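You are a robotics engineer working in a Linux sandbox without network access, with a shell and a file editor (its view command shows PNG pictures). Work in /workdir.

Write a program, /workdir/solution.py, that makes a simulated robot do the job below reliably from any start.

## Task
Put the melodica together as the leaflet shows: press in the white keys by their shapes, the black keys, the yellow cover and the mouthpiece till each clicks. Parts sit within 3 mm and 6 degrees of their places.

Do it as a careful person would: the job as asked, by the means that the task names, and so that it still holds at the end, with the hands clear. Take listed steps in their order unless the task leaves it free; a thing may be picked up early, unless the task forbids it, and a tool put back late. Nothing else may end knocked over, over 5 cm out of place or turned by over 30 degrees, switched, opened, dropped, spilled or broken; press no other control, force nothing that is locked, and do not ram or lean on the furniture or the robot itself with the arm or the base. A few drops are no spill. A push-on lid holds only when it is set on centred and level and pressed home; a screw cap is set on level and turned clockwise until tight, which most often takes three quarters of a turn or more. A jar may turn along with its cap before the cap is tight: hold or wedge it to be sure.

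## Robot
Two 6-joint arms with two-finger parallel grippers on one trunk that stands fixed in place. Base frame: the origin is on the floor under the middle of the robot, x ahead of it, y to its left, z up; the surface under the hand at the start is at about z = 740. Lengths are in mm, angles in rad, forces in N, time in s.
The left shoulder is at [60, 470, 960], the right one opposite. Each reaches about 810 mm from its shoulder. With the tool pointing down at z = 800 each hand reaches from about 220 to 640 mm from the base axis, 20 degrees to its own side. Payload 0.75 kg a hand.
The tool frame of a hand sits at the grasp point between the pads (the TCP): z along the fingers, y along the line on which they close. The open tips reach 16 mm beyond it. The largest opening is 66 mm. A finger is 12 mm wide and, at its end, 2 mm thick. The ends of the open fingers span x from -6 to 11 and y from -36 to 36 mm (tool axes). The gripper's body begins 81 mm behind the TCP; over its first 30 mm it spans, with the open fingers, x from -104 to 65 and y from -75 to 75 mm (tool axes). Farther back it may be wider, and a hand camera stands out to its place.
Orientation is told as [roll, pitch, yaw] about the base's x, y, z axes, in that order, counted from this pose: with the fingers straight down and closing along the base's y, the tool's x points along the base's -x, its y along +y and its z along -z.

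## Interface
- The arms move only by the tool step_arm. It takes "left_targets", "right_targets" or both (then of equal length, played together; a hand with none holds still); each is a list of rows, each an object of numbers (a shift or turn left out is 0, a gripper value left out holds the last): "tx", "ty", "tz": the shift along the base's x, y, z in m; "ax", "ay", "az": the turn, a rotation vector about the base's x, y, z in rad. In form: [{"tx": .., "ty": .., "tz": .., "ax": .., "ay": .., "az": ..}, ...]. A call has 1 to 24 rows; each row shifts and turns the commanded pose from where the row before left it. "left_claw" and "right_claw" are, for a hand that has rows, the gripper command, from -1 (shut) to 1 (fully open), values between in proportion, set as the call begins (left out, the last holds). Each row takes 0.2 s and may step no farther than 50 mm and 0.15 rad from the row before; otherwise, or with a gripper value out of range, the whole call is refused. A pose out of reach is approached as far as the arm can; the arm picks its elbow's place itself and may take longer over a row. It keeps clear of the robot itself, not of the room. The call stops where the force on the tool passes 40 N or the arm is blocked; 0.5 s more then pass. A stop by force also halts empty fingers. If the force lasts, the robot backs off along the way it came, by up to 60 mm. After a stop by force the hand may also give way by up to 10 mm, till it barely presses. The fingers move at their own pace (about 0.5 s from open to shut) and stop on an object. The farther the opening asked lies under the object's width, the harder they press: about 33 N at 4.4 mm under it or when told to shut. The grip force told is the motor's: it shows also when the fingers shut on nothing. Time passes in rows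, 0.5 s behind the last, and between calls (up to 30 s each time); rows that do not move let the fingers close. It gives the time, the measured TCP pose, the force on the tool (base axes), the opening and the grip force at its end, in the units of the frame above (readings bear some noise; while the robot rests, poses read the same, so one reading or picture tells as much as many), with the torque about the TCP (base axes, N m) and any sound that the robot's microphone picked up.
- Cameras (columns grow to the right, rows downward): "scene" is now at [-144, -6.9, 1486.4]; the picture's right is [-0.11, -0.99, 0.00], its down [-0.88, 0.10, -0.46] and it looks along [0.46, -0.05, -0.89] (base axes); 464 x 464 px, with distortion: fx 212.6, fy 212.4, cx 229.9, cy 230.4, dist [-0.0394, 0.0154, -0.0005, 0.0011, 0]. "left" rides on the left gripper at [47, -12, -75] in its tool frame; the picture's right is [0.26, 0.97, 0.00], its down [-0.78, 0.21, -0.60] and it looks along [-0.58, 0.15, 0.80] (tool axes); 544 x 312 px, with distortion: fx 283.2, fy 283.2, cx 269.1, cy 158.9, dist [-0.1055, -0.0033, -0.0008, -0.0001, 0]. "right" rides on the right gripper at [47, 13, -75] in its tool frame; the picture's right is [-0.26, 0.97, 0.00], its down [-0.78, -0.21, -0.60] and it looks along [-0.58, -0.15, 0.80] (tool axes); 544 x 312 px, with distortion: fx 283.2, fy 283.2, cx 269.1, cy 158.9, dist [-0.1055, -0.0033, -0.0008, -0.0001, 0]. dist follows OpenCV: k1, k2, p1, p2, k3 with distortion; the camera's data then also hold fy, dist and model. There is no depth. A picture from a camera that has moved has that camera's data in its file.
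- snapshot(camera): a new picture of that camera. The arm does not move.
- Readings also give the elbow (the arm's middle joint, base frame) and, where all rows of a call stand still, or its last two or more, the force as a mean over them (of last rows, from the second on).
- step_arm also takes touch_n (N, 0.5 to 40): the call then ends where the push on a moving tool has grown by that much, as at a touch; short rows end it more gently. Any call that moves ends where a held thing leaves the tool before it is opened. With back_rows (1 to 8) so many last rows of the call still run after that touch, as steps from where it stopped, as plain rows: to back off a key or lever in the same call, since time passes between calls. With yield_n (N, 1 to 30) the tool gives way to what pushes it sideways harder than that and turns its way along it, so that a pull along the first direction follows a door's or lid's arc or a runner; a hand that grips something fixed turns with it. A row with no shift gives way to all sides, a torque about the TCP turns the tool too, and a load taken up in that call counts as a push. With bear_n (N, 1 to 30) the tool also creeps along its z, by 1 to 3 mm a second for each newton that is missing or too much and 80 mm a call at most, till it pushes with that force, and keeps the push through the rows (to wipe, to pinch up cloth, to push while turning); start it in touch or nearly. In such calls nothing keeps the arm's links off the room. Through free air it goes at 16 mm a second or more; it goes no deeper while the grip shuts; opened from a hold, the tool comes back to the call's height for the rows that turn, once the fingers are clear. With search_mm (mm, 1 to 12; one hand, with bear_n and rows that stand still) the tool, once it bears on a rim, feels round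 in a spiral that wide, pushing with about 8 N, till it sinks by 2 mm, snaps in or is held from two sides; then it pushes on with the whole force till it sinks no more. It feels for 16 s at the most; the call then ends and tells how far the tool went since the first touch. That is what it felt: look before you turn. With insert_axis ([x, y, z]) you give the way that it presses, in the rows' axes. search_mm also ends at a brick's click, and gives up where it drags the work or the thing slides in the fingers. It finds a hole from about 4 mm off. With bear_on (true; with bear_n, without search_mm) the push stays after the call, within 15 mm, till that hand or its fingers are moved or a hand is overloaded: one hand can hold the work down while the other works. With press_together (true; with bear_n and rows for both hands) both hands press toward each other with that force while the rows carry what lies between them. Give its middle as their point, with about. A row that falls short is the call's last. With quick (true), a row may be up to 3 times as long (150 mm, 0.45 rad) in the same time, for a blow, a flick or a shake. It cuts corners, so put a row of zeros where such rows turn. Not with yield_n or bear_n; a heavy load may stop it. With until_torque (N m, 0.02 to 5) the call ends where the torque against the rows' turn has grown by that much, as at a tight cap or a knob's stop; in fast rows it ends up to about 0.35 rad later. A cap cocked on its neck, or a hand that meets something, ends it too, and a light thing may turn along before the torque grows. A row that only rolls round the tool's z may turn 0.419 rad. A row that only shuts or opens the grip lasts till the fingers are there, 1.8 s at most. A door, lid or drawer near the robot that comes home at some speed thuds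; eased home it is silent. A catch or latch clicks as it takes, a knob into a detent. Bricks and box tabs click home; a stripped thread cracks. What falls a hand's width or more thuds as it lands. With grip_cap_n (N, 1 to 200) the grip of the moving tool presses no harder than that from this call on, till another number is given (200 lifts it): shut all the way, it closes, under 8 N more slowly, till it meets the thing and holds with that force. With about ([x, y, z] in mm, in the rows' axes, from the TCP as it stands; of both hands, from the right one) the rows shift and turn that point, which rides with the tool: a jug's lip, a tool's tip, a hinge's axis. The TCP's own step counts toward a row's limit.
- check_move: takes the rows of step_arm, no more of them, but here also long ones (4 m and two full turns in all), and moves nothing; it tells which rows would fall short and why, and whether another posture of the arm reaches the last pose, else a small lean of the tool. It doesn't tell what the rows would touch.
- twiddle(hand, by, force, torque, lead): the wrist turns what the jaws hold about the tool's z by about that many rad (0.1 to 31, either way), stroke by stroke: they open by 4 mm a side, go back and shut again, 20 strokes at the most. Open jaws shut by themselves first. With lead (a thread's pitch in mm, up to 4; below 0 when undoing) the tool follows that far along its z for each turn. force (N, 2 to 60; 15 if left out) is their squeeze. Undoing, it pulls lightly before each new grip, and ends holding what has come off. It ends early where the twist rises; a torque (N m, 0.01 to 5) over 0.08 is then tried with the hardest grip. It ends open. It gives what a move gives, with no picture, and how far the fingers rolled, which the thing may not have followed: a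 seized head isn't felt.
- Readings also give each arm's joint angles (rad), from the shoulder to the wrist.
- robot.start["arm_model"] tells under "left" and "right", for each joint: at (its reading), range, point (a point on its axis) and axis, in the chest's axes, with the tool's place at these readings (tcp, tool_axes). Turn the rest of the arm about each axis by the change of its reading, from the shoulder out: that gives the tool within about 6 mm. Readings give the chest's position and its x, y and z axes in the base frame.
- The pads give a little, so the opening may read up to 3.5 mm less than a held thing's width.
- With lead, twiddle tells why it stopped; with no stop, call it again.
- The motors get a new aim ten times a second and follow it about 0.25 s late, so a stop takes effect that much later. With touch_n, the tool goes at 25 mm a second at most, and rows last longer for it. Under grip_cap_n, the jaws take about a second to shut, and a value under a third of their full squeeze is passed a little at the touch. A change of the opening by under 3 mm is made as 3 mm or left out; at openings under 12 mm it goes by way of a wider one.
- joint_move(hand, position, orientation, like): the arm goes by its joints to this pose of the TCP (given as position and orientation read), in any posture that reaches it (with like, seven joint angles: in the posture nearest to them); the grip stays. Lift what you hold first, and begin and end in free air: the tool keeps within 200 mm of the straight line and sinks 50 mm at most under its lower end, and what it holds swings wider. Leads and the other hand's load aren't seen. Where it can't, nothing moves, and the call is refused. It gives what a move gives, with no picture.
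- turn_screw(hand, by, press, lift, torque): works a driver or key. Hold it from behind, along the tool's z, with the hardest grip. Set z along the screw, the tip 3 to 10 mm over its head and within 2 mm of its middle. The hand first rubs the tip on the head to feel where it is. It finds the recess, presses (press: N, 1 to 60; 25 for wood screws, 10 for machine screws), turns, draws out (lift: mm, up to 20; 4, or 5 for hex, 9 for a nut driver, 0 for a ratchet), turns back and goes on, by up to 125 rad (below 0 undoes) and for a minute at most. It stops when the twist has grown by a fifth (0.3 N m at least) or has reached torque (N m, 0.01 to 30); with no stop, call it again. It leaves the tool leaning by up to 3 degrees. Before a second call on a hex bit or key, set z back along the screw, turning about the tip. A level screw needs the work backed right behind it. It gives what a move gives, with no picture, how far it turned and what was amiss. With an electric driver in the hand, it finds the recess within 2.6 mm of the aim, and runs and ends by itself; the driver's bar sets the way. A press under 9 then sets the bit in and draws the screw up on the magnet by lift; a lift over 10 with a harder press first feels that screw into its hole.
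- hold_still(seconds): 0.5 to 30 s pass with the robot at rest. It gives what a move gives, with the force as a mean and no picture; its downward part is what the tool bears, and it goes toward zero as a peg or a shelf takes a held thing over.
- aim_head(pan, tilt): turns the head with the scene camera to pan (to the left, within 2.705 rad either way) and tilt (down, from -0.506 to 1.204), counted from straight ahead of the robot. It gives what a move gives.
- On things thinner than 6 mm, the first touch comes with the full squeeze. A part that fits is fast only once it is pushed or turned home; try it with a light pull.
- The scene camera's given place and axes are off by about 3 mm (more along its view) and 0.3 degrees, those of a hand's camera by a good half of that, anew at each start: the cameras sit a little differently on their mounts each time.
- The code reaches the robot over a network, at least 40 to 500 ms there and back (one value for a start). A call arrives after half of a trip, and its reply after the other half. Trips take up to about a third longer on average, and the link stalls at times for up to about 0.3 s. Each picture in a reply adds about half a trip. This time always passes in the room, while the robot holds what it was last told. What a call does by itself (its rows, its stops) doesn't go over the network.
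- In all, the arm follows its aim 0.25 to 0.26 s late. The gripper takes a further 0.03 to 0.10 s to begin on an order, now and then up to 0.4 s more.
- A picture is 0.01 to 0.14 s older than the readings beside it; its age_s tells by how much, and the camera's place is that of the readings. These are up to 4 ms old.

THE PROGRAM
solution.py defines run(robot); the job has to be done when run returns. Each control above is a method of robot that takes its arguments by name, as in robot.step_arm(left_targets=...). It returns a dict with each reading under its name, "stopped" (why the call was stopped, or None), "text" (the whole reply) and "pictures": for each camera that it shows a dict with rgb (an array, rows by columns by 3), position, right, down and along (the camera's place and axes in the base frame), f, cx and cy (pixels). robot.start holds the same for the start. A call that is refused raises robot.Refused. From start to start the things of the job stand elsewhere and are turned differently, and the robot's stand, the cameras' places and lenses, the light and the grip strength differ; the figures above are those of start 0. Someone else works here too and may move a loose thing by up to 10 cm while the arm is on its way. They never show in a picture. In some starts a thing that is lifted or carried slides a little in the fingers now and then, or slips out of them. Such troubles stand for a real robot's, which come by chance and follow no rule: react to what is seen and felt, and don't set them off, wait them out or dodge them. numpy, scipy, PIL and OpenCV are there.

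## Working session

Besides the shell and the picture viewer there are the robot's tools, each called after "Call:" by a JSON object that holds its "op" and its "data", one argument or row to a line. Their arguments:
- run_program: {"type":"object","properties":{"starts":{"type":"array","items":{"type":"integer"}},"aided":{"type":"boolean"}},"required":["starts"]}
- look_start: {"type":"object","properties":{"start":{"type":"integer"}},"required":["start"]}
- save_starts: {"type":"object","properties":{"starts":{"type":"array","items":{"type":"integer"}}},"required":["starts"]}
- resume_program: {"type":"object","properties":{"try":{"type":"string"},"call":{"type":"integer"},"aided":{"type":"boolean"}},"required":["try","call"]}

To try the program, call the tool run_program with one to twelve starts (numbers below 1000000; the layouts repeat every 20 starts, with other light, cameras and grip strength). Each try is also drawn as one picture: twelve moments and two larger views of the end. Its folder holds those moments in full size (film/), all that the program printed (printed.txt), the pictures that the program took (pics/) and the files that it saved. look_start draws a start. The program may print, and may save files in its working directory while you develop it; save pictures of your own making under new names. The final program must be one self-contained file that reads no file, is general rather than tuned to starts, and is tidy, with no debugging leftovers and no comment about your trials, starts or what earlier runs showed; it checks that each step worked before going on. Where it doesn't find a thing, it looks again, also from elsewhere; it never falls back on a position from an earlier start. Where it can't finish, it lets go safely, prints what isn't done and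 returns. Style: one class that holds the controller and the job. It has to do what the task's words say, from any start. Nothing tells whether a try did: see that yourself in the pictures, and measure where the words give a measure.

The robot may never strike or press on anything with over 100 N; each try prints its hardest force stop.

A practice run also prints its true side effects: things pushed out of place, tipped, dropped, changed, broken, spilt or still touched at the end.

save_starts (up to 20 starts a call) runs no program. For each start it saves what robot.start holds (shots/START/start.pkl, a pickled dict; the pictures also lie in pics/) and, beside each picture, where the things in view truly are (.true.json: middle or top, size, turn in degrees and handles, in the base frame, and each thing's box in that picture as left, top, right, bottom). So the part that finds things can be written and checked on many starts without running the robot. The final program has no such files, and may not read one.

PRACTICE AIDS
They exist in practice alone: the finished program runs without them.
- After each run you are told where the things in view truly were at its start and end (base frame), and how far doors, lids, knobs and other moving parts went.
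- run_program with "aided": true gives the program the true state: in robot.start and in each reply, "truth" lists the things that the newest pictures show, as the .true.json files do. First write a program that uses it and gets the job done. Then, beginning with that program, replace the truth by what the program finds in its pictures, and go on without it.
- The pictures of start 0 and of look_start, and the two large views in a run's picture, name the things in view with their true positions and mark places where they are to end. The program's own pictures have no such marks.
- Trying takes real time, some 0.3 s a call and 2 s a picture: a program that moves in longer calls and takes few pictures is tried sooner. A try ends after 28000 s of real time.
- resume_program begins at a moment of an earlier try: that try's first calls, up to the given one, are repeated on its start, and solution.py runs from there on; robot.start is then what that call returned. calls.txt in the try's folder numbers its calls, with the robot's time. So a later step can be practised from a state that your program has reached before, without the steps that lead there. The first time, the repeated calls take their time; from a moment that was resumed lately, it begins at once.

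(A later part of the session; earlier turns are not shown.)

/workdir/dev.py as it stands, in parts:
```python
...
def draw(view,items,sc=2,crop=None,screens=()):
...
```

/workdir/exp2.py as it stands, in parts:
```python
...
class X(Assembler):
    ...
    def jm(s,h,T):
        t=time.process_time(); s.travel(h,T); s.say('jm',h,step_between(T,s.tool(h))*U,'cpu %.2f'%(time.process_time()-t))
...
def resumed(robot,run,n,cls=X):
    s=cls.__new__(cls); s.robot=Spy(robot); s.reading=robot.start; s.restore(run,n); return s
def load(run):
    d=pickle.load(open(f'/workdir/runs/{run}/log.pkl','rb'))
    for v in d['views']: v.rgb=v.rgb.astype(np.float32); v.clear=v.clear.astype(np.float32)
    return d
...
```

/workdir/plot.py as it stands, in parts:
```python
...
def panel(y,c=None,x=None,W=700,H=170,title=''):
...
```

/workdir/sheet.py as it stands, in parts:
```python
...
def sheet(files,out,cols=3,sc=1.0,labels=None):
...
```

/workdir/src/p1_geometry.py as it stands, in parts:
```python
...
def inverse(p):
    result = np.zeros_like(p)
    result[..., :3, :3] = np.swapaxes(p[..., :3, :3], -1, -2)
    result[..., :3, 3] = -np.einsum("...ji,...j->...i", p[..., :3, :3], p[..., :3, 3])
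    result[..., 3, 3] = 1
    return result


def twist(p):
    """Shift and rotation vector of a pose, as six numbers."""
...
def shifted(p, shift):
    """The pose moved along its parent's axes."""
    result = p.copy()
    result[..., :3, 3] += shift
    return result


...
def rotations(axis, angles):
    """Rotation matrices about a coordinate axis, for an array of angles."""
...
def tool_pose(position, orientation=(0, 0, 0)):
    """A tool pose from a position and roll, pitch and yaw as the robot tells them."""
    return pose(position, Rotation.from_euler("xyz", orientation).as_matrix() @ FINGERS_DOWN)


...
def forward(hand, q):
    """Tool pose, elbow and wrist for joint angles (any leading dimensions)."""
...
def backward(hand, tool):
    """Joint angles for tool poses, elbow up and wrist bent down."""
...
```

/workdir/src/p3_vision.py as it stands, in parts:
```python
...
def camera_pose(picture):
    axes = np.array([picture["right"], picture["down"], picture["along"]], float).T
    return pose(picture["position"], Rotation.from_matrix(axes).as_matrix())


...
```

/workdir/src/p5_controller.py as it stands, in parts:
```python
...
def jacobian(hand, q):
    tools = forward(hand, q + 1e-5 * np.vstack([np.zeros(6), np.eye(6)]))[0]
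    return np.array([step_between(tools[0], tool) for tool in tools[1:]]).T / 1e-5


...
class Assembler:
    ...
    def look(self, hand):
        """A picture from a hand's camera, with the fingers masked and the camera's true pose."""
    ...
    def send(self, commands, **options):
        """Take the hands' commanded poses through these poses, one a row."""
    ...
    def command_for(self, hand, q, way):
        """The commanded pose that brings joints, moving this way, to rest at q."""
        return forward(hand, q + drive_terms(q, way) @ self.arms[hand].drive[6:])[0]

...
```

```bash
cd /workdir && cat > show.py <<'E'
from exp2 import *
import os
run=sorted(os.listdir('runs'))[-1] if sys.argv[1]=='-' else sys.argv[1]
V=load(run)['views']; idx=eval(sys.argv[2]) if len(sys.argv)>2 else range(len(V)); cols=int(sys.argv[3]) if len(sys.argv)>3 else 3
S=dict(SHAPES,body=BODY)
sheet([draw(V[i],[(S[k],p) for k,p in getattr(V[i],'fits',[])]) for i in idx],'v/b1.png',cols,1.65/cols,['%d %s'%(i,V[i].tag) for i in idx])
E
cat $(ls -d runs/*|tail -1)/trace.txt | tr -s ' '; python show.py - "0,1,2,3,4,11,12,-2,-1"
```

```text
#47 t82 jm right [-0.36 1.6 -2.81 -0.26 0.82 0.52] cpu 0.05
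#50 t84 key 0.9051750146037549 [ 488.79 -241.84 758.28 -0.72 0.22 -89.97]
#51 t86 at [ 4.31 -2.88 2.23 0.61 1.29 -0.74] F[-4.2 -3.2 3.8] w33.9 g0 ["right joints allow a turn about the tool's z of: [2.443, -3.491]"]
#53 t87 grip F[-2.2 -2.4 3.5] w13.7 g33 ["right joints allow a turn about the tool's z of: [2.443, -3.491]"]
#55 t89 held 0.9446703280221087 63 [ 2.35 0.8 -0.19 0.54 -0.49 0.59] [0.15 0.27 0.34 0.29 0.83 0.1 ] F[ 3.7 2.1 -7.3] w13.7 g33 ["right joints allow a turn about the tool's z of: [2.443, -3.491]"]
#56 t91 jm right [-2.36 1.46 1.81 -0.17 0.45 0.56] cpu 0.04
#57 t94 jm left [ 0.32 0.22 -0.22 0.21 -0.35 0.36] cpu 0.02
#59 t96 servo right key-seat [ 3.41 -0.37 16.69 -0.67 -0.69 0.23] sh 0.97 slip [ 0.04 -0.28 0.34 -0.17 -0.22 -0.07] body [ 0.53 -0.37 0.12 0.02]
#60 t96 servo left key-seat [ 4.06 0.18 15.68 -0.37 -0.48 0.42] sh 0.85 slip [ 0.45 0.47 -0.86 0.3 -0.07 0.06] body [ 0.35 -0.03 -0.09 -0.03]
#62 t97 servo right key-seat [ 3.25 -1.7 13.96 -0.65 -0.62 0.2 ] sh 0.98 slip [ 0.05 -0.33 0.39 -0.13 -0.24 -0.11] body [ 0.3 -0.2 -0.14 0.07]
#64 t98 servo right key-seat [ 2.2 -0.48 13.3 -0.2 -0.27 0.21] sh 0.98 slip [ 0.05 -0.29 0.3 -0.1 -0.21 -0.13] body [ 0.22 -0.19 -0.02 0.01]
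#66 t100 servo right key-seat [ 1.45 -0.48 11.75 -0.36 -0.24 0.14] sh 0.98 slip [ 0.06 -0.28 0.36 -0.16 -0.24 -0.17] body [ 0.06 -0.27 -0.1 -0.01]
#68 t101 servo right key-seat [ 1.11 -0.63 11.72 -0.26 -0.3 0.1 ] sh 0.98 slip [ 0.06 -0.26 0.34 -0.17 -0.23 -0.18] body [ 0.07 -0.27 -0.09 0. ]
#69 t101 servo left key-seat [ 1.88 -0.17 10.9 -0.28 -1.39 0.1 ] sh 0.88 slip [ 1.07 0.34 -0.44 -0.04 -1.41 -0.21] body [ 0.37 -0.02 -0.08 -0.02]
#71 t102 servo right key-seat [ 0.69 -1.2 11.75 -0.17 -0.32 0.09] sh 0.97 slip [ 0.05 -0.32 0.37 -0.13 -0.24 -0.17] body [ 0.24 -0.36 -0.02 0. ]
#72 t103 down 2 F[1.8 1.6 4.5] w13.7 g33 ["right joints allow a turn about the tool's z of: [2.094, -3.84]"]
#73 t103 down right key-seat [ 0.57 -0.96 10.39 -0.15 -0.24 0.29] sh 0.97 slip [ 0.05 -0.27 0.34 -0.14 -0.24 -0.21] body [ 0.34 -0.3 0.06 -0. ]
#74 t103 down left key-seat [ 1.49 -0.52 9.54 0.18 -1.27 0.67] sh 0.88 slip [ 0.98 0.33 -0.71 0.35 -1.28 0.16] body [ 0.34 -0.02 -0.11 -0.01]
#75 t105 down 4 F[-4. -3. 3.7] w13.7 g33 ["right joints allow a turn about the tool's z of: [2.094, -3.84]"]
#76 t105 down right key-seat [ 0.03 -1.43 9.04 -0.34 -0.25 -0.03] sh 0.97 slip [ 0.07 -0.28 0.31 -0.09 -0.24 -0.28] body [ 1.17 -0.59 -0.1 0.07]
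#77 t106 down 6 F[-3.4 -3.3 5.1] w13.7 g33 ["right joints allow a turn about the tool's z of: [2.094, -3.84]"]
#78 t106 down right key-seat [-0. -1.26 8.08 -0.27 -0.16 -0.09] sh 0.97 slip [ 0.05 -0.25 0.29 0.01 -0.12 -0.3 ] body [ 1.11 -0.73 0.02 0.08]
#79 t107 down 8 F[0.9 1.2 6.6] w13.7 g33 ["right joints allow a turn about the tool's z of: [2.094, -3.84]"]
#80 t107 down right key-seat [-0.37 -0.73 6.83 -0.21 -0.06 -0.18] sh 0.97 slip [ 0.07 -0.22 0.28 0.02 -0.13 -0.32] body [ 1.19 -0.52 -0.4 0.11]
#81 t107 down left key-seat [ 0.69 -0.22 5.75 0.06 -0.36 0.07] sh 0.90 slip [ 0.94 0.48 -0.5 0.35 -0.47 -0.11] body [ 1.02 -0.27 -0.12 0.07]
#82 t109 down 10 F[ -9.9 -10.3 6.3] w13.7 g33 ["right joints allow a turn about the tool's z of: [2.094, -3.84]"]
#83 t109 down right key-seat [-0.45 -0.55 5.16 -0.32 -0.15 -0.18] sh 0.97 slip [ 0.07 -0.17 0.25 0.02 -0.12 -0.33] body [ 1.38 -0.43 -0.33 0.11]
#84 t110 down 12 F[1.3 1.5 9.3] w13.7 g33 ["right joints allow a turn about the tool's z of: [2.094, -3.84]"]
#85 t110 down right key-seat [-0.44 -0.54 4.93 -0.15 -0.22 -0.14] sh 0.97 slip [ 0.07 -0.18 0.26 0.01 -0.12 -0.33] body [ 1.42 -0.27 -0.35 0.12]
#86 t112 down 14 F[0.7 1.1 9.6] w13.7 g33 ["right joints allow a turn about the tool's z of: [2.094, -3.84]"]
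#87 t112 down right key-seat [-0.51 -0.17 2.02 -0.1 0.09 -0.18] sh 0.97 slip [ 0.06 -0.14 0.2 0.04 -0.01 -0.37] body [ 1.38 -0.3 -0.2 0.06]
#88 t112 down left key-seat [ 0.43 0.11 1.25 -0.32 -1.54 -0.29] sh 0.86 slip [ 0.58 0.23 -0.52 -0.17 -1.61 -0.46] body [ 0.95 -0.22 -0.14 0.09]
#89 t114 down 16 F[-6.6 -6.9 8.8] w13.7 g33 ["right joints allow a turn about the tool's z of: [2.094, -3.84]", 'heard: snap']
#90 t114 down right key-seat [-0.48 -0.23 0.39 -0.22 0.06 -0.2 ] sh 0.98 slip [ 0.06 -0.11 0.11 0.04 0.04 -0.37] body [ 1.38 -0.51 -0.34 0.1 ]
#91 t115 down 18 F[-0.2 0.1 10.7] w13.7 g33 ["right joints allow a turn about the tool's z of: [2.094, -3.84]"]
#92 t115 down right key-seat [-0.52 -0.21 0.35 -0.17 -0.09 -0.2 ] sh 0.96 slip [ 0.1 -0.11 0.09 -0.06 -0.06 -0.46] body [ 1.47 -0.11 -0.3 0.11]
#93 t117 down 20 F[-7.4 -8.7 16. ] w13.7 g33 ["right joints allow a turn about the tool's z of: [2.094, -3.84]"]
#94 t117 down right key-seat [-0.5 -0.05 -0.01 0.01 0.08 -0.19] sh 0.97 slip [ 0.17 -0. -0.1 0.12 -0.12 -0.47] body [ 1.07 0.06 -0.38 0.11]
#95 t117 down left key-seat [-0.43 0.27 -0.12 0.08 -0.64 0.22] sh 0.95 slip [-0.13 0.43 -0.07 0.21 -0.91 -0.14] body [ 0.73 0.23 -0.26 0.03]
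```

View /workdir/v/b1.png

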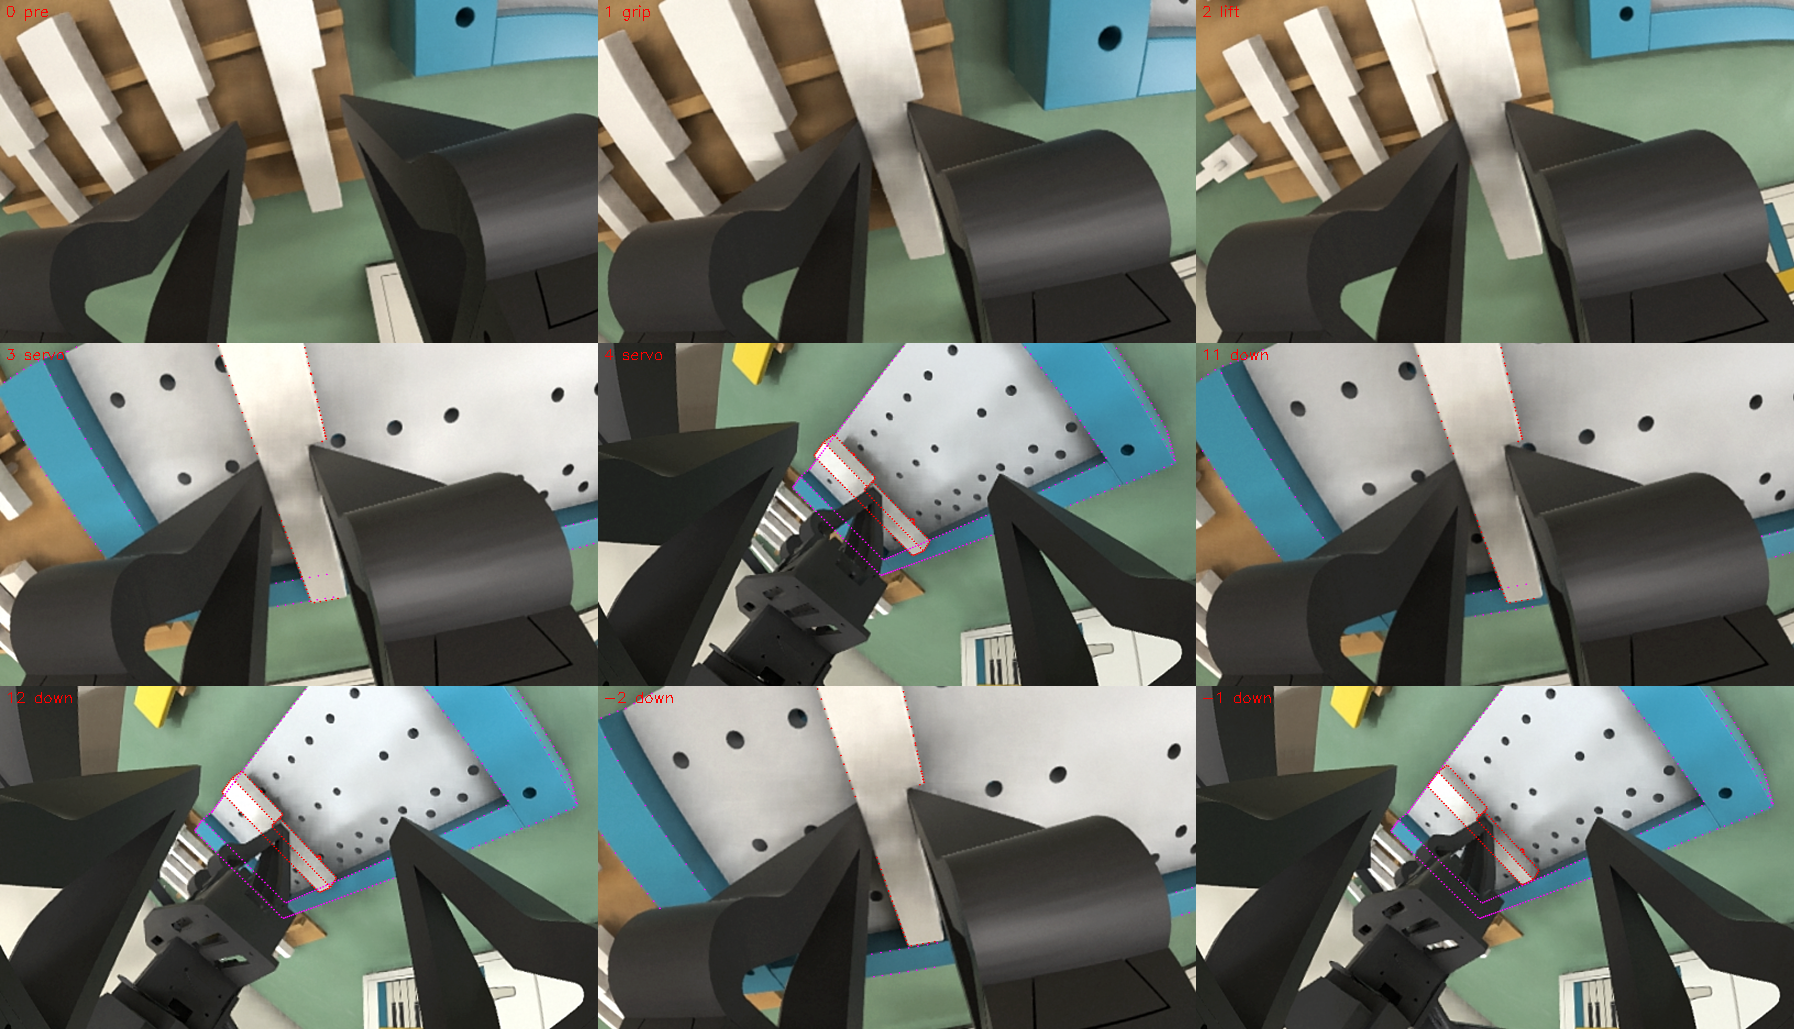

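```bash
cd /workdir
cat > solution.py <<'E'
import sys; sys.path.insert(0,'/workdir')
from exp2 import *
def run(robot):
    s=resumed(robot,'007_start0',46); h='right'; a=s.arms[h]; print(a.drive[6:].reshape(4,6)*1000)
    s.jm(h,tool_pose((420,-97,850))); L=[]
    qc=backward(h,a.command); B=np.array([3,15,7,2,3,3])/1e3
    for r in range(12):
        sg=np.array([1,1,-1,1,-1,1])*(-1)**r*np.array([1,1,1 if r<6 else -1,1,1,1]); n=(1,1,4,4)[r%4]
        for k in range(6):
            d=sg*(2*B+.003 if k==0 else (.003 if r<8 else .001))
            s.send({h:[forward(h,qc+d*min(1,(j+1)/n))[0] for j in range(n+1)]}); qc=qc+d; q0=a.q; s.look(h)
            L.append((qc,q0,a.q,np.r_[s.reading[h+'_ft_force'],s.reading[h+'_wrist_torque']],sg))
    pickle.dump(L,open('L.pkl','wb'))
E
```

```text
(no output)
```

Call:
{"op": "resume_program", "data": {
  "try": "007_start0",
  "call": 46
}}

```text
start 0: the program ran to its end; ended at 185 s after 145 calls; force stops 0; side effects: none; picture: runs/009_start0/film.png
truly, at the start (base frame, mm): melodica body middle [430.0, -65.0, 758.0], turned -94.0 degrees; white melodica key middle [348.0, -378.0, 758.0], turned -90.0 degrees; white melodica key middle [348.0, -243.0, 758.0], turned -90.0 degrees; white melodica key middle [488.0, -333.0, 758.0], turned -90.0 degrees; white melodica key middle [373.0, -497.0, 750.0], turned 67.0 degrees; white melodica key middle [348.0, -288.0, 758.0], turned -90.0 degrees; white melodica key middle [488.0, -378.0, 758.0], turned -90.0 degrees; white melodica key middle [488.0, -243.0, 758.0], turned -90.0 degrees; white melodica key middle [348.0, -333.0, 758.0], turned -90.0 degrees; white melodica key middle [505.0, -489.0, 753.0], turned 12.0 degrees; white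 melodica key middle [488.0, -288.0, 758.0], turned -90.0 degrees; black melodica key middle [612.0, 443.0, 748.0], turned 76.0 degrees; black melodica key middle [567.0, 380.0, 762.0], turned -58.0 degrees; black melodica key middle [288.0, 209.0, 745.0], turned 2.0 degrees; black melodica key middle [531.0, 143.0, 745.0], turned 113.0 degrees; black melodica key middle [703.0, 405.0, 749.0], turned 40.0 degrees
truly, at the end (base frame, mm): melodica body middle [430.0, -65.0, 758.0], turned -94.0 degrees; white melodica key middle [348.0, -378.0, 758.0], turned -90.0 degrees; white melodica key middle [348.0, -243.0, 758.0], turned -90.0 degrees; white melodica key middle [488.0, -333.0, 758.0], turned -90.0 degrees; white melodica key middle [373.0, -497.0, 750.0], turned 67.0 degrees; white melodica key middle [348.0, -288.0, 758.0], turned -90.0 degrees; white melodica key middle [488.0, -378.0, 758.0], turned -90.0 degrees; white melodica key middle [488.0, -243.0, 758.0], turned -90.0 degrees; white melodica key middle [348.0, -333.0, 758.0], turned -90.0 degrees; white melodica key middle [505.0, -489.0, 753.0], turned 12.0 degrees; white melodica key middle [488.0, -288.0, 758.0], turned -90.0 degrees; black melodica key middle [612.0, 443.0, 748.0], turned 76.0 degrees; black melodica key middle [567.0, 380.0, 762.0], turned -58.0 degrees; black melodica key middle [288.0, 209.0, 745.0], turned 2.0 degrees; black melodica key middle [531.0, 143.0, 745.0], turned 113.0 degrees; black melodica key middle [703.0, 405.0, 749.0], turned 40.0 degrees
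[[ 0.   -1.96 -1.23 -4.68 -3.16  0.  ]
 [ 2.28  8.57  6.36  3.37 -0.33  0.98]
 [ 0.    0.62 -0.06  0.   -0.    0.  ]
 [ 1.77 -1.47  1.09  1.06 -1.5   1.55]]
```

```bash
cd /workdir && cat plot.py; cat > b9.py <<'E'
from exp2 import *
L=np.array(pickle.load(open('runs/009_start0/L.pkl','rb'))); h='right'
for i,(qc,q0,q,w,sg) in enumerate(L):
    if i%6==0: print()
    if i<24 or 48<=i<60:
        J=jacobian(h,q); print((qc-q)*1000,(q-L[i-1,2])*1000,J.T@(w*[.001,.001,.001,1,1,1]))
E
python b9.py | tr -s ' '
```

```text
import cv2,numpy as np
def panel(y,c=None,x=None,W=700,H=170,title=''):
    y=np.asarray(y,float); line=x is None; x=np.arange(len(y)) if x is None else np.asarray(x,float)
    im=np.full((H,W,3),255,np.uint8); lo,hi=y.min(),y.max(); hi+=1e-9
    f=lambda a,b:(int(50+(a-x.min())/(np.ptp(x)+1e-9)*(W-60)),int(H-10-(b-lo)/(hi-lo)*(H-20)))
    for v in np.linspace(lo,hi,5):
        p=f(x.min(),v); cv2.line(im,p,(W,p[1]),(220,220,220)); cv2.putText(im,'%.1f'%v,(0,p[1]+4),0,.4,(0,0,0))
    if line:
        for i in range(1,len(y)): cv2.line(im,f(x[i-1],y[i-1]),f(x[i],y[i]),(150,150,150))
    for i in range(len(y)):
        k=0 if c is None else float(np.clip(c[i],-1,1)); cv2.circle(im,f(x[i],y[i]),3,(int(255*max(0,-k)),int(160*(1-abs(k))),int(255*max(0,k))),-1)
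    cv2.putText(im,title+' x:%.2f..%.2f'%(x.min(),x.max()),(60,12),0,.4,(0,0,0))
    return im

[ 4.21 -4.65 -3.69 0.87 -16.37 13.58] [ 6.71 -2.77 -0.78 -4.75 -12.92 7.19] [-0.04 0.97 4.04 -0.23 3.08 -0.07]
[ 4.05 -8.22 0.99 4.09 -20.16 13.48] [ 3.16 6.57 -7.68 -0.23 0.79 3.1 ] [-0.31 1.49 4.26 -0.32 2.96 -0.04]
[ 5.59 -8.41 -1.49 -0.81 -18.89 16.05] [ 1.45 3.19 -0.51 7.9 -4.27 0.43] [-0.2 0.47 3.27 -0.24 2.66 -0.04]
[ 3.21 -7.42 -1.66 2.15 -12.62 10.33] [ 5.38 2. -2.83 0.04 -9.27 8.73] [ 0.2 -0.02 0.79 -0.11 0.82 -0.06]
[ 1.08 -11.54 8.27 4.07 -19.85 9.75] [ 5.13 7.12 -12.93 1.08 4.23 3.58] [-0.31 1.48 4.15 -0.34 2.6 -0.02]
[ 3.73 -8.19 4.91 0.5 -18.58 12.2 ] [ 0.35 -0.35 0.35 6.57 -4.27 0.55] [-0.23 0.29 2.17 -0.28 1.73 -0.04]

[ -0.29 -40.96 21. -4.9 -18.03 5.65] [-4.98 -0.22 0.91 -1.59 8.45 -2.44] [-0.15 -0.09 -4.43 0.19 -3.81 0.03]
[ -0.67 -39.62 15.34 -8.02 -16.54 6.39] [-2.62 -4.35 8.66 0.12 1.51 -3.75] [-0.1 0.04 -4.33 0.2 -3.59 0.05]
[ 0.2 -39.94 13.31 -6.77 -15.4 13.65] [ -3.86 -2.68 5.03 -4.26 1.85 -10.26] [-0.21 0.75 -3.13 0.07 -3.06 0.02]
[ -0.58 -38.43 11.5 -6.85 -12.94 11.21] [-2.23 -4.51 4.81 -2.92 0.54 -0.56] [ 0.31 0.44 -2.49 0.29 -2.44 0.04]
[ -0.21 -37.45 10.62 -9.64 -10.82 11.23] [-3.37 -3.97 3.88 -0.2 0.89 -3.01] [-0.52 0.01 -4.14 0.06 -3.5 0.08]
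[ -2.95 -39.72 12.44 -5.01 -14.71 8.17] [-0.26 -0.74 1.18 -7.63 6.89 0.06] [ 0.4 0.56 -3.05 0.35 -2.89 0.03]

[ 4.4 -6.98 -2.91 1.55 -15.83 15.25] [ 1.65 0.26 -1.66 0.44 -7.87 1.92] [ 0.22 0.83 2.7 -0.13 2.02 -0.04]
[ 3.27 -8.08 1.35 4.54 -18.52 15.77] [ 4.12 4.1 -7.26 0.01 -0.31 2.48] [ 0.22 0.66 2.83 -0.14 2.06 -0.09]
[ 3.49 -8.74 1.26 -0.17 -14.38 12.48] [ 2.78 3.66 -2.91 7.71 -7.14 6.3 ] [ 0.31 1.19 4.1 -0.12 2.76 -0.08]
[ 3.34 -7.99 0.37 3.09 -17.28 11.99] [ 3.15 2.25 -2.1 -0.26 -0.09 3.49] [ 0.35 1. 3.82 -0.1 2.66 -0.07]
[ 4.22 -11.62 8.38 -0.81 -19.2 13.48] [ 2.12 6.63 -11.01 6.9 -1.08 1.5 ] [-0.03 0.76 3.9 -0.22 2.89 -0.04]
[ 3.57 -9.52 6.03 2.25 -21.46 15.75] [ 3.64 0.89 -0.65 -0.06 -0.74 0.73] [-0.44 -0.05 2.46 -0.39 2.24 -0.07]

[ 0.02 -42.49 13.63 -4.89 -12.04 13.16] [-5.44 -0.03 9.39 0.13 -0.42 -6.41] [ 0.25 -0.07 -4.01 0.12 -3.32 0.02]
[ -2.08 -39.51 11.23 -4.81 -10.35 10.44] [-0.9 -5.98 5.4 -3.08 1.31 -0.28] [ 0.02 -0.11 -4.49 0.22 -3.72 0.03]
[ 0.75 -36.24 10.01 -8.07 -8.94 11.43] [-5.83 -6.27 4.22 0.27 1.59 -4. ] [-0.17 -0.15 -4.79 0.19 -4.02 0.03]
[ 0.09 -38.8 7.99 -7.13 -11.52 10.07] [-2.35 -0.43 5.02 -3.95 5.58 -1.63] [ 0.14 1.65 -1.06 0.17 -1.81 0.05]
[ 0.75 -37.32 9.66 -8.04 -12.7 9.67] [-3.65 -4.48 1.33 -2.09 4.18 -2.6 ] [-0.26 2.04 -0.68 0.06 -1.64 0.07]
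[ 0.29 -35.89 11.47 -3.32 -19.48 9.65] [-2.54 -4.43 1.19 -7.72 9.79 -2.98] [-0.34 1.85 0.2 0. -0.81 0.05]





[ 5.86 -17. 24.85 -4.81 -20.64 16.77] [ 3.5 9.83 -1.28 3.5 -4.68 1.84] [-0.16 -1.71 -0.89 -0.18 0.23 -0.05]
[ 4.05 -15.74 19.68 -3.72 -18.68 15.31] [ 2.81 -0.26 6.17 -0.09 -2.96 2.47] [ 0. -1.48 -1.68 0.1 -0.6 -0.03]
[ 5.47 -14.97 17.27 -2.78 -18.32 16.43] [-0.42 0.24 3.41 0.06 -1.36 -0.12] [-0.31 -1.7 -1.8 -0.01 -0.53 -0.03]
[ 4.96 -14.04 17.23 -1.99 -18.6 16.74] [ 1.51 0.06 1.04 0.21 -0.72 0.69] [ 0.04 -1.96 -2.2 0.1 -0.75 -0.01]
[ 2.71 -12.27 11.28 -0.9 -14.52 14.88] [ 3.25 -0.76 6.95 -0.09 -5.08 2.86] [-0.28 -2.12 -2.32 0.01 -0.76 0.01]
[ 1.58 -11.06 10.29 0.29 -15.42 13.87] [ 2.14 -0.21 1.99 -0.19 -0.09 2.01] [-0.11 -0.62 -0.12 0.02 -0.01 -0.03]

[ -1.3 -32.35 -1.73 -1.76 -18.32 8.93] [ -6.13 -11.71 -4.98 -4.95 11.9 -4.06] [ 0.32 1.31 -1.26 0.17 -1.42 0.03]
[ -0.88 -33.17 -3.07 -2.77 -17.14 8.59] [-1.42 -0.18 0.34 0.01 -0.18 -0.66] [ 0.07 2.36 0.01 -0. -0.97 0.05]
[ 0.94 -34.23 -1.19 -3.82 -16.39 9.64] [-2.82 0.06 -2.88 0.05 0.26 -2.06] [ 0.1 3.32 1.44 -0.03 -0.47 0.02]
[ 1.15 -35.18 0.31 -4.69 -17.35 10.01] [-1.21 -0.05 -2.51 -0.13 1.96 -1.37] [ 0.58 3.04 1.29 0.14 -0.48 -0.02]
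[ 0.99 -36.3 7.14 -5.58 -19.94 9.3 ] [-0.85 0.12 -7.83 -0.11 3.59 -0.29] [-0.07 2.24 1.07 -0.08 -0.31 0.02]
[ 1.58 -37.36 14.33 -6.71 -24.9 9.33] [-1.59 0.07 -8.19 0.13 5.96 -1.02] [-0.06 2.1 1.65 -0.06 0.23 0.04]
```

```bash
cd /workdir && cat > solution.py <<'E'
import sys; sys.path.insert(0,'/workdir')
from exp2 import *
def run(robot):
    s=resumed(robot,'007_start0',46); h='right'; a=s.arms[h]
    s.jm(h,tool_pose((420,-97,850))); L=[]
    def go(T,tag,n=2):
        s.send({h:T if isinstance(T,list) else [T]*n}); q0=a.q
        L.append((backward(h,a.command),q0,np.delete(s.reading[h+'_joint angles'],2),np.r_[s.reading[h+'_ft_force'],s.reading[h+'_wrist_torque']],np.full(6,tag)))
    C=s.command_for(h,a.q,np.zeros(6)); go(C,0)
    for k in range(12): go(C,0)
    for k in range(25): go(shifted(C,[0,0,.02*(-1)**k]),1)
    for k in range(25): go(shifted(C,[0,0,.6*(-1)**k]),-1)
    for k in range(25): go([shifted(C,[0,0,.6*(-1)**j]) for j in range(8)]+[C],1)
    for r in range(4):
        for z in list(range(0,-24,-2))+list(range(-24,0,2)): go(shifted(C,[0,0,z]),(-1)**r*.5)
    pickle.dump(L,open('L.pkl','wb'))
E
cat > b9.py <<'E'
from exp2 import *
from plot import panel
L=np.array(pickle.load(open('runs/010_start0/L.pkl','rb'))); h='right'
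qc,q,j,w,t=L.transpose(1,0,2); t=t[:,0]
R=rotations(2,q[0,0]); F=w[:,:3]@R; P=(forward(h,q)[0][:,:3,3]-forward(h,qc)[0][:,:3,3])@R
print(j[0],q[0])
ims=[panel(F[:,k],t,title='F%d'%k,W=900) for k in range(3)]+[panel(P[:,k],t,title='P-Pc%d'%k,W=900) for k in range(3)]+[panel((qc-q)[:,k]*1000,t,title='e%d'%k,W=900) for k in (0,1,2,4)]+[panel(j[:,k]*1000,t,title='j%d'%k,W=900) for k in (2,4)]
sheet(ims,'v/b2.png',2,1,['']*12)
E
```

```text
(no output)
```

Call:
{"op": "resume_program", "data": {
  "try": "007_start0",
  "call": 46
}}

```text
start 0: the program ran to its end; ended at 299 s after 185 calls; force stops 0; side effects: none; picture: runs/010_start0/film.png
truly, at the start (base frame, mm): melodica body middle [430.0, -65.0, 758.0], turned -94.0 degrees; white melodica key middle [348.0, -378.0, 758.0], turned -90.0 degrees; white melodica key middle [348.0, -243.0, 758.0], turned -90.0 degrees; white melodica key middle [488.0, -333.0, 758.0], turned -90.0 degrees; white melodica key middle [373.0, -497.0, 750.0], turned 67.0 degrees; white melodica key middle [348.0, -288.0, 758.0], turned -90.0 degrees; white melodica key middle [488.0, -378.0, 758.0], turned -90.0 degrees; white melodica key middle [488.0, -243.0, 758.0], turned -90.0 degrees; white melodica key middle [348.0, -333.0, 758.0], turned -90.0 degrees; white melodica key middle [505.0, -489.0, 753.0], turned 12.0 degrees; white melodica key middle [488.0, -288.0, 758.0], turned -90.0 degrees; black melodica key middle [612.0, 443.0, 748.0], turned 76.0 degrees; black melodica key middle [567.0, 380.0, 762.0], turned -58.0 degrees; black melodica key middle [288.0, 209.0, 745.0], turned 2.0 degrees; black melodica key middle [531.0, 143.0, 745.0], turned 113.0 degrees; black melodica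 key middle [703.0, 405.0, 749.0], turned 40.0 degrees
truly, at the end (base frame, mm): melodica body middle [430.0, -65.0, 758.0], turned -94.0 degrees; white melodica key middle [348.0, -378.0, 758.0], turned -90.0 degrees; white melodica key middle [348.0, -243.0, 758.0], turned -90.0 degrees; white melodica key middle [488.0, -333.0, 758.0], turned -90.0 degrees; white melodica key middle [373.0, -497.0, 750.0], turned 67.0 degrees; white melodica key middle [348.0, -288.0, 758.0], turned -90.0 degrees; white melodica key middle [488.0, -378.0, 758.0], turned -90.0 degrees; white melodica key middle [488.0, -243.0, 758.0], turned -90.0 degrees; white melodica key middle [348.0, -333.0, 758.0], turned -90.0 degrees; white melodica key middle [505.0, -489.0, 753.0], turned 12.0 degrees; white melodica key middle [488.0, -288.0, 758.0], turned -90.0 degrees; black melodica key middle [612.0, 443.0, 748.0], turned 76.0 degrees; black melodica key middle [567.0, 380.0, 762.0], turned -58.0 degrees; black melodica key middle [288.0, 209.0, 745.0], turned 2.0 degrees; black melodica key middle [531.0, 143.0, 745.0], turned 113.0 degrees; black melodica key middle [703.0, 405.0, 749.0], turned 40.0 degrees
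```

```bash
cd /workdir && python b9.py
```

```text
[0.79 0.69 1.23 0.04 1.24 0.79] [0.79 0.69 1.23 0.04 1.24 0.79]
```

View /workdir/v/b2.png

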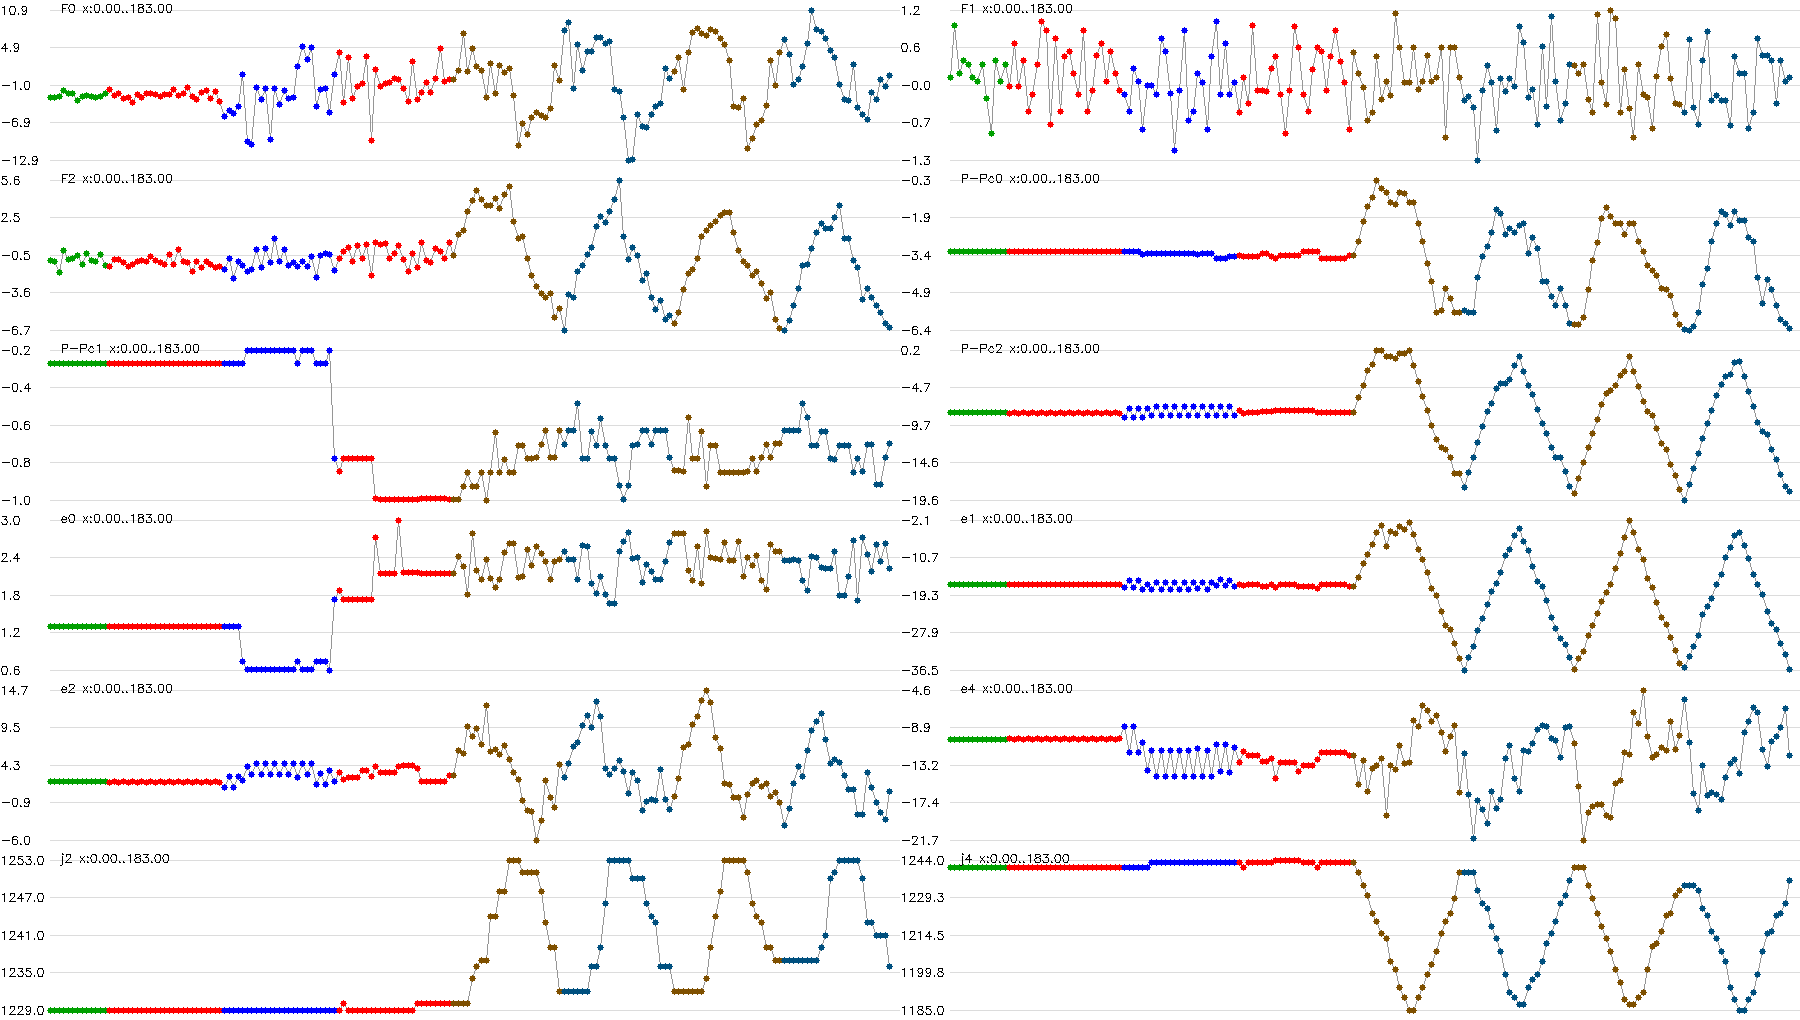

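```bash
cd /workdir && cat > b9.py <<'E'
from exp2 import *
for h in HANDS:
    A=[]
    for s in range(20):
        st=pickle.load(open(f'shots/{s}/start.pkl','rb')); T=tool_pose(st[h+'_position'],st[h+'_orientation']); q=backward(h,T); j=np.delete(st[h+'_joint angles'],2)
        if s<5 or abs(j-q).max()>.02: print(s,h,j,q)
        if abs(j-q).max()<.02: A.append(inverse(forward(h,j)[0])@camera_pose(st['pictures'][h]))
    e=np.array([twist(a@inverse(A[0])) for a in A])*U; print(h,len(A),e.mean(0),e.std(0),twist(A[0]))
print(st['arm_model']['left'])
E
python b9.py | tr -s ' ' | cut -c1-900 | head -50
```

```text
0 left [0.91 0.31 1.24 0. 1.62 0.91] [-0.91 0.31 1.24 -0. 1.62 -0.91]
1 left [0.76 0.34 1.37 0. 1.45 0.76] [-0.76 0.34 1.37 0. 1.44 -0.76]
2 left [0.94 0.45 1.06 0. 1.65 0.94] [-0.94 0.45 1.06 -0. 1.65 -0.94]
3 left [ 0.9 0.25 1.25 -0. 1.65 0.9 ] [-0.9 0.25 1.25 0. 1.65 -0.9 ]
4 left [1.06 0.35 1.01 0. 1.8 1.06] [-1.06 0.35 1.01 0. 1.8 -1.06]
5 left [0.74 0.25 1.45 0. 1.46 0.74] [-0.74 0.25 1.45 -0. 1.45 -0.74]
6 left [0.92 0.34 1.15 0. 1.67 0.91] [-0.92 0.34 1.15 0. 1.67 -0.91]
7 left [0.95 0.5 1.09 0. 1.58 0.95] [-0.95 0.5 1.09 0. 1.58 -0.95]
8 left [0.92 0.34 1.29 0. 1.52 0.92] [-0.92 0.34 1.29 0. 1.53 -0.91]
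9 left [0.93 0.38 1.21 0. 1.57 0.92] [-0.93 0.38 1.21 0. 1.56 -0.92]
10 left [1.07 0.41 0.98 0. 1.77 1.07] [-1.07 0.41 0.98 -0. 1.78 -1.07]
11 left [0.99 0.67 0.79 0. 1.71 0.98] [-0.99 0.66 0.79 -0. 1.71 -0.98]
12 left [0.91 0.31 1.33 0. 1.51 0.91] [-0.91 0.31 1.33 -0. 1.51 -0.91]
13 left [ 0.91 0.29 1.23 -0. 1.64 0.9 ] [-0.91 0.29 1.23 0. 1.64 -0.9 ]
14 left [0.98 0.62 0.88 0. 1.66 0.97] [-0.98 0.62 0.88 0. 1.66 -0.97]
15 left [1.04 0.17 1.31 0. 1.67 1.04] [-1.04 0.17 1.31 -0. 1.67 -1.04]
16 left [1.06 0.31 1.13 0. 1.72 1.06] [-1.06 0.31 1.13 -0. 1.72 -1.06]
17 left [1.06 0.29 1.14 0. 1.73 1.05] [-1.06 0.29 1.14 0. 1.73 -1.05]
18 left [1.06 0.34 1.05 0. 1.77 1.06] [-1.06 0.34 1.05 0. 1.78 -1.06]
19 left [1.06 0.35 1.02 0. 1.78 1.06] [-1.07 0.35 1.02 0. 1.78 -1.06]Traceback (most recent call last):
  File "/workdir/b9.py", line 8, in <module>
    e=np.array([twist(a@inverse(A[0])) for a in A])*U; print(h,len(A),e.mean(0),e.std(0),twist(A[0]))
      ~~~~~~~~~~~~~~~~~~~~~~~~~~~~~~~~~~~~~~~~~~~~~^~
ValueError: operands could not be broadcast together with shapes (0,) (6,) 
```

```bash
cd /workdir && cat > b9.py <<'E'
from exp2 import *
for h in HANDS:
    A=[];B=[]
    for s in range(20):
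        st=pickle.load(open(f'shots/{s}/start.pkl','rb')); T=tool_pose(st[h+'_position'],st[h+'_orientation']); q=backward(h,T); j=np.delete(st[h+'_joint angles'],2)*[-SIDE[h],1,1,-SIDE[h],1,-SIDE[h]]
        A.append(inverse(forward(h,j)[0])@camera_pose(st['pictures'][h])); B.append(twist(inverse(forward(h,j)[0])@T)*U)
    e=np.array([twist(a@inverse(A[0])) for a in A])*U; print(h,len(A),e.mean(0),e.std(0),np.mean(B,0),np.std(B,0))
import re
for h in HANDS:
    t=open('runs/007_start0/texts.txt').read(); g=lambda k:np.array([eval(x) for x in re.findall(h+k+r': (\[.*?\])',t)])
    P,O,J=g('_position'),g('_orientation'),g('_joint angles')
    for sg in (1,-1):
        B=[twist(inverse(forward(h,np.delete(j,2)*[-SIDE[h],1,1,sg,1,-SIDE[h]])[0])@tool_pose(p,o))*U for p,o,j in zip(P,O,J)]; print(h,sg,np.mean(B,0),np.std(B,0))
E
python b9.py | tr -s ' ' | cut -c1-900 | head -50
```

```text
left 20 [ 0.48 -0.59 -0.08 0.19 -0.01 -0.08] [0.26 0.24 0.26 0.09 0.07 0.06] [-0.04 -0.06 -0.12 0.01 -0.04 -0.04] [0.26 0.24 0.31 0.07 0.06 0.06]
right 20 [-0.11 -0.34 0.29 0.16 0.03 -0.05] [0.22 0.25 0.29 0.07 0.06 0.05] [-0.02 0.12 -0.05 -0.02 -0.05 0.06] [0.32 0.28 0.36 0.05 0.06 0.08]
left 1 [ -5.04 -15.04 -31.38 2.91 1.01 1.77] [67.97 62.25 52.84 22.17 28.7 34.4 ]
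left -1 [-0.22 0.04 -0.03 -0.01 -0.07 -0.05] [0.4 0.29 0.34 0.06 0.07 0.05]
right 1 [0.21 0.22 0.04 0.03 0.06 0.06] [0.21 0.18 0.16 0.04 0.05 0.04]
right -1 [ 5.12 -1.34 -11.01 0.61 2.7 0.34] [40.09 15.19 49.27 11.96 18.68 16.52]
```

```bash
cd /workdir && cat > b9.py <<'E'
from exp2 import *
for run in ('009','010'):
    L=np.array(pickle.load(open(f'runs/{run}_start0/L.pkl','rb'))); h='right'; A=[];b=[]
    for qc,q,_,w,_ in L:
        J=jacobian(h,q)*np.array([.001]*3+[1]*3)[:,None]; Ji=np.linalg.inv(J).T
        A.append(-np.hstack([Ji*(qc-q),Ji])); b.append(w)
    A=np.array(A);b=np.array(b)
    R=rotations(2,q[0]); W=np.c_[b[:,:3]@R,b[:,3:]@R]; E=np.c_[L[:,0]-L[:,1],np.ones(len(L))]
    x=np.linalg.lstsq(E,W,rcond=None)[0]; print(x[:6].T,(W-E@x).std(0)); print((np.kron(np.eye(2),R.T)@Ji))
E
python b9.py | tr -s ' '
```

```text
[[-353.92 -326.97 696.05 195.74 1388.82 -36.9 ]
 [ 15.32 -11.06 6.22 -6.94 42.46 -60.48]
 [ -92.63 285.2 151.11 -96.78 6.54 114.05]
 [ -12.41 -0.35 3.84 -7.68 2.08 -1.23]
 [ -9.63 10.56 -0.6 -6.28 2.03 16.31]
 [ 0.07 2.09 -0.49 2.49 -1.07 4.45]] [4.08 0.56 0.75 0.05 0.17 0.03]
[[ 0. 3.53 -6.6 -0.05 3.07 0.17]
 [ 1.92 0. -0. 0.08 -0.09 1.89]
 [ 0. -1.41 -0.96 -0.04 2.36 0.13]
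 [-0.38 0.01 0.01 1.04 0.01 -0.77]
 [ 0. 0.72 -1.31 -0.03 1.59 0.09]
 [ 0.02 0.03 -0.06 -0.04 0.08 -0.97]]
[[1046.28 -168.78 1006.42 538.27 311.11 245.44]
 [ -1.34 5.95 -22.36 -4.78 -10.08 4.3 ]
 [ 283.89 277.54 216.77 96.81 -42.38 6.07]
 [ 3.16 -0.81 0.96 5.14 -0.07 5.9 ]
 [ 69.12 9.92 8.85 24.76 -44.1 -0.86]
 [ 6.84 0.79 0.1 4.84 -2.35 3.87]] [3.58 0.5 0.63 0.02 0.11 0.02]
[[ 0. 3.52 -6.58 -0.05 3.06 0.14]
 [ 1.92 0. -0. 0.09 -0.08 1.89]
 [ 0. -1.41 -0.96 -0.04 2.36 0.11]
 [-0.38 0.01 0.01 1.04 0.01 -0.77]
 [ 0. 0.72 -1.3 -0.02 1.59 0.07]
 [ 0.02 0.03 -0.05 -0.05 0.06 -0.96]]
```

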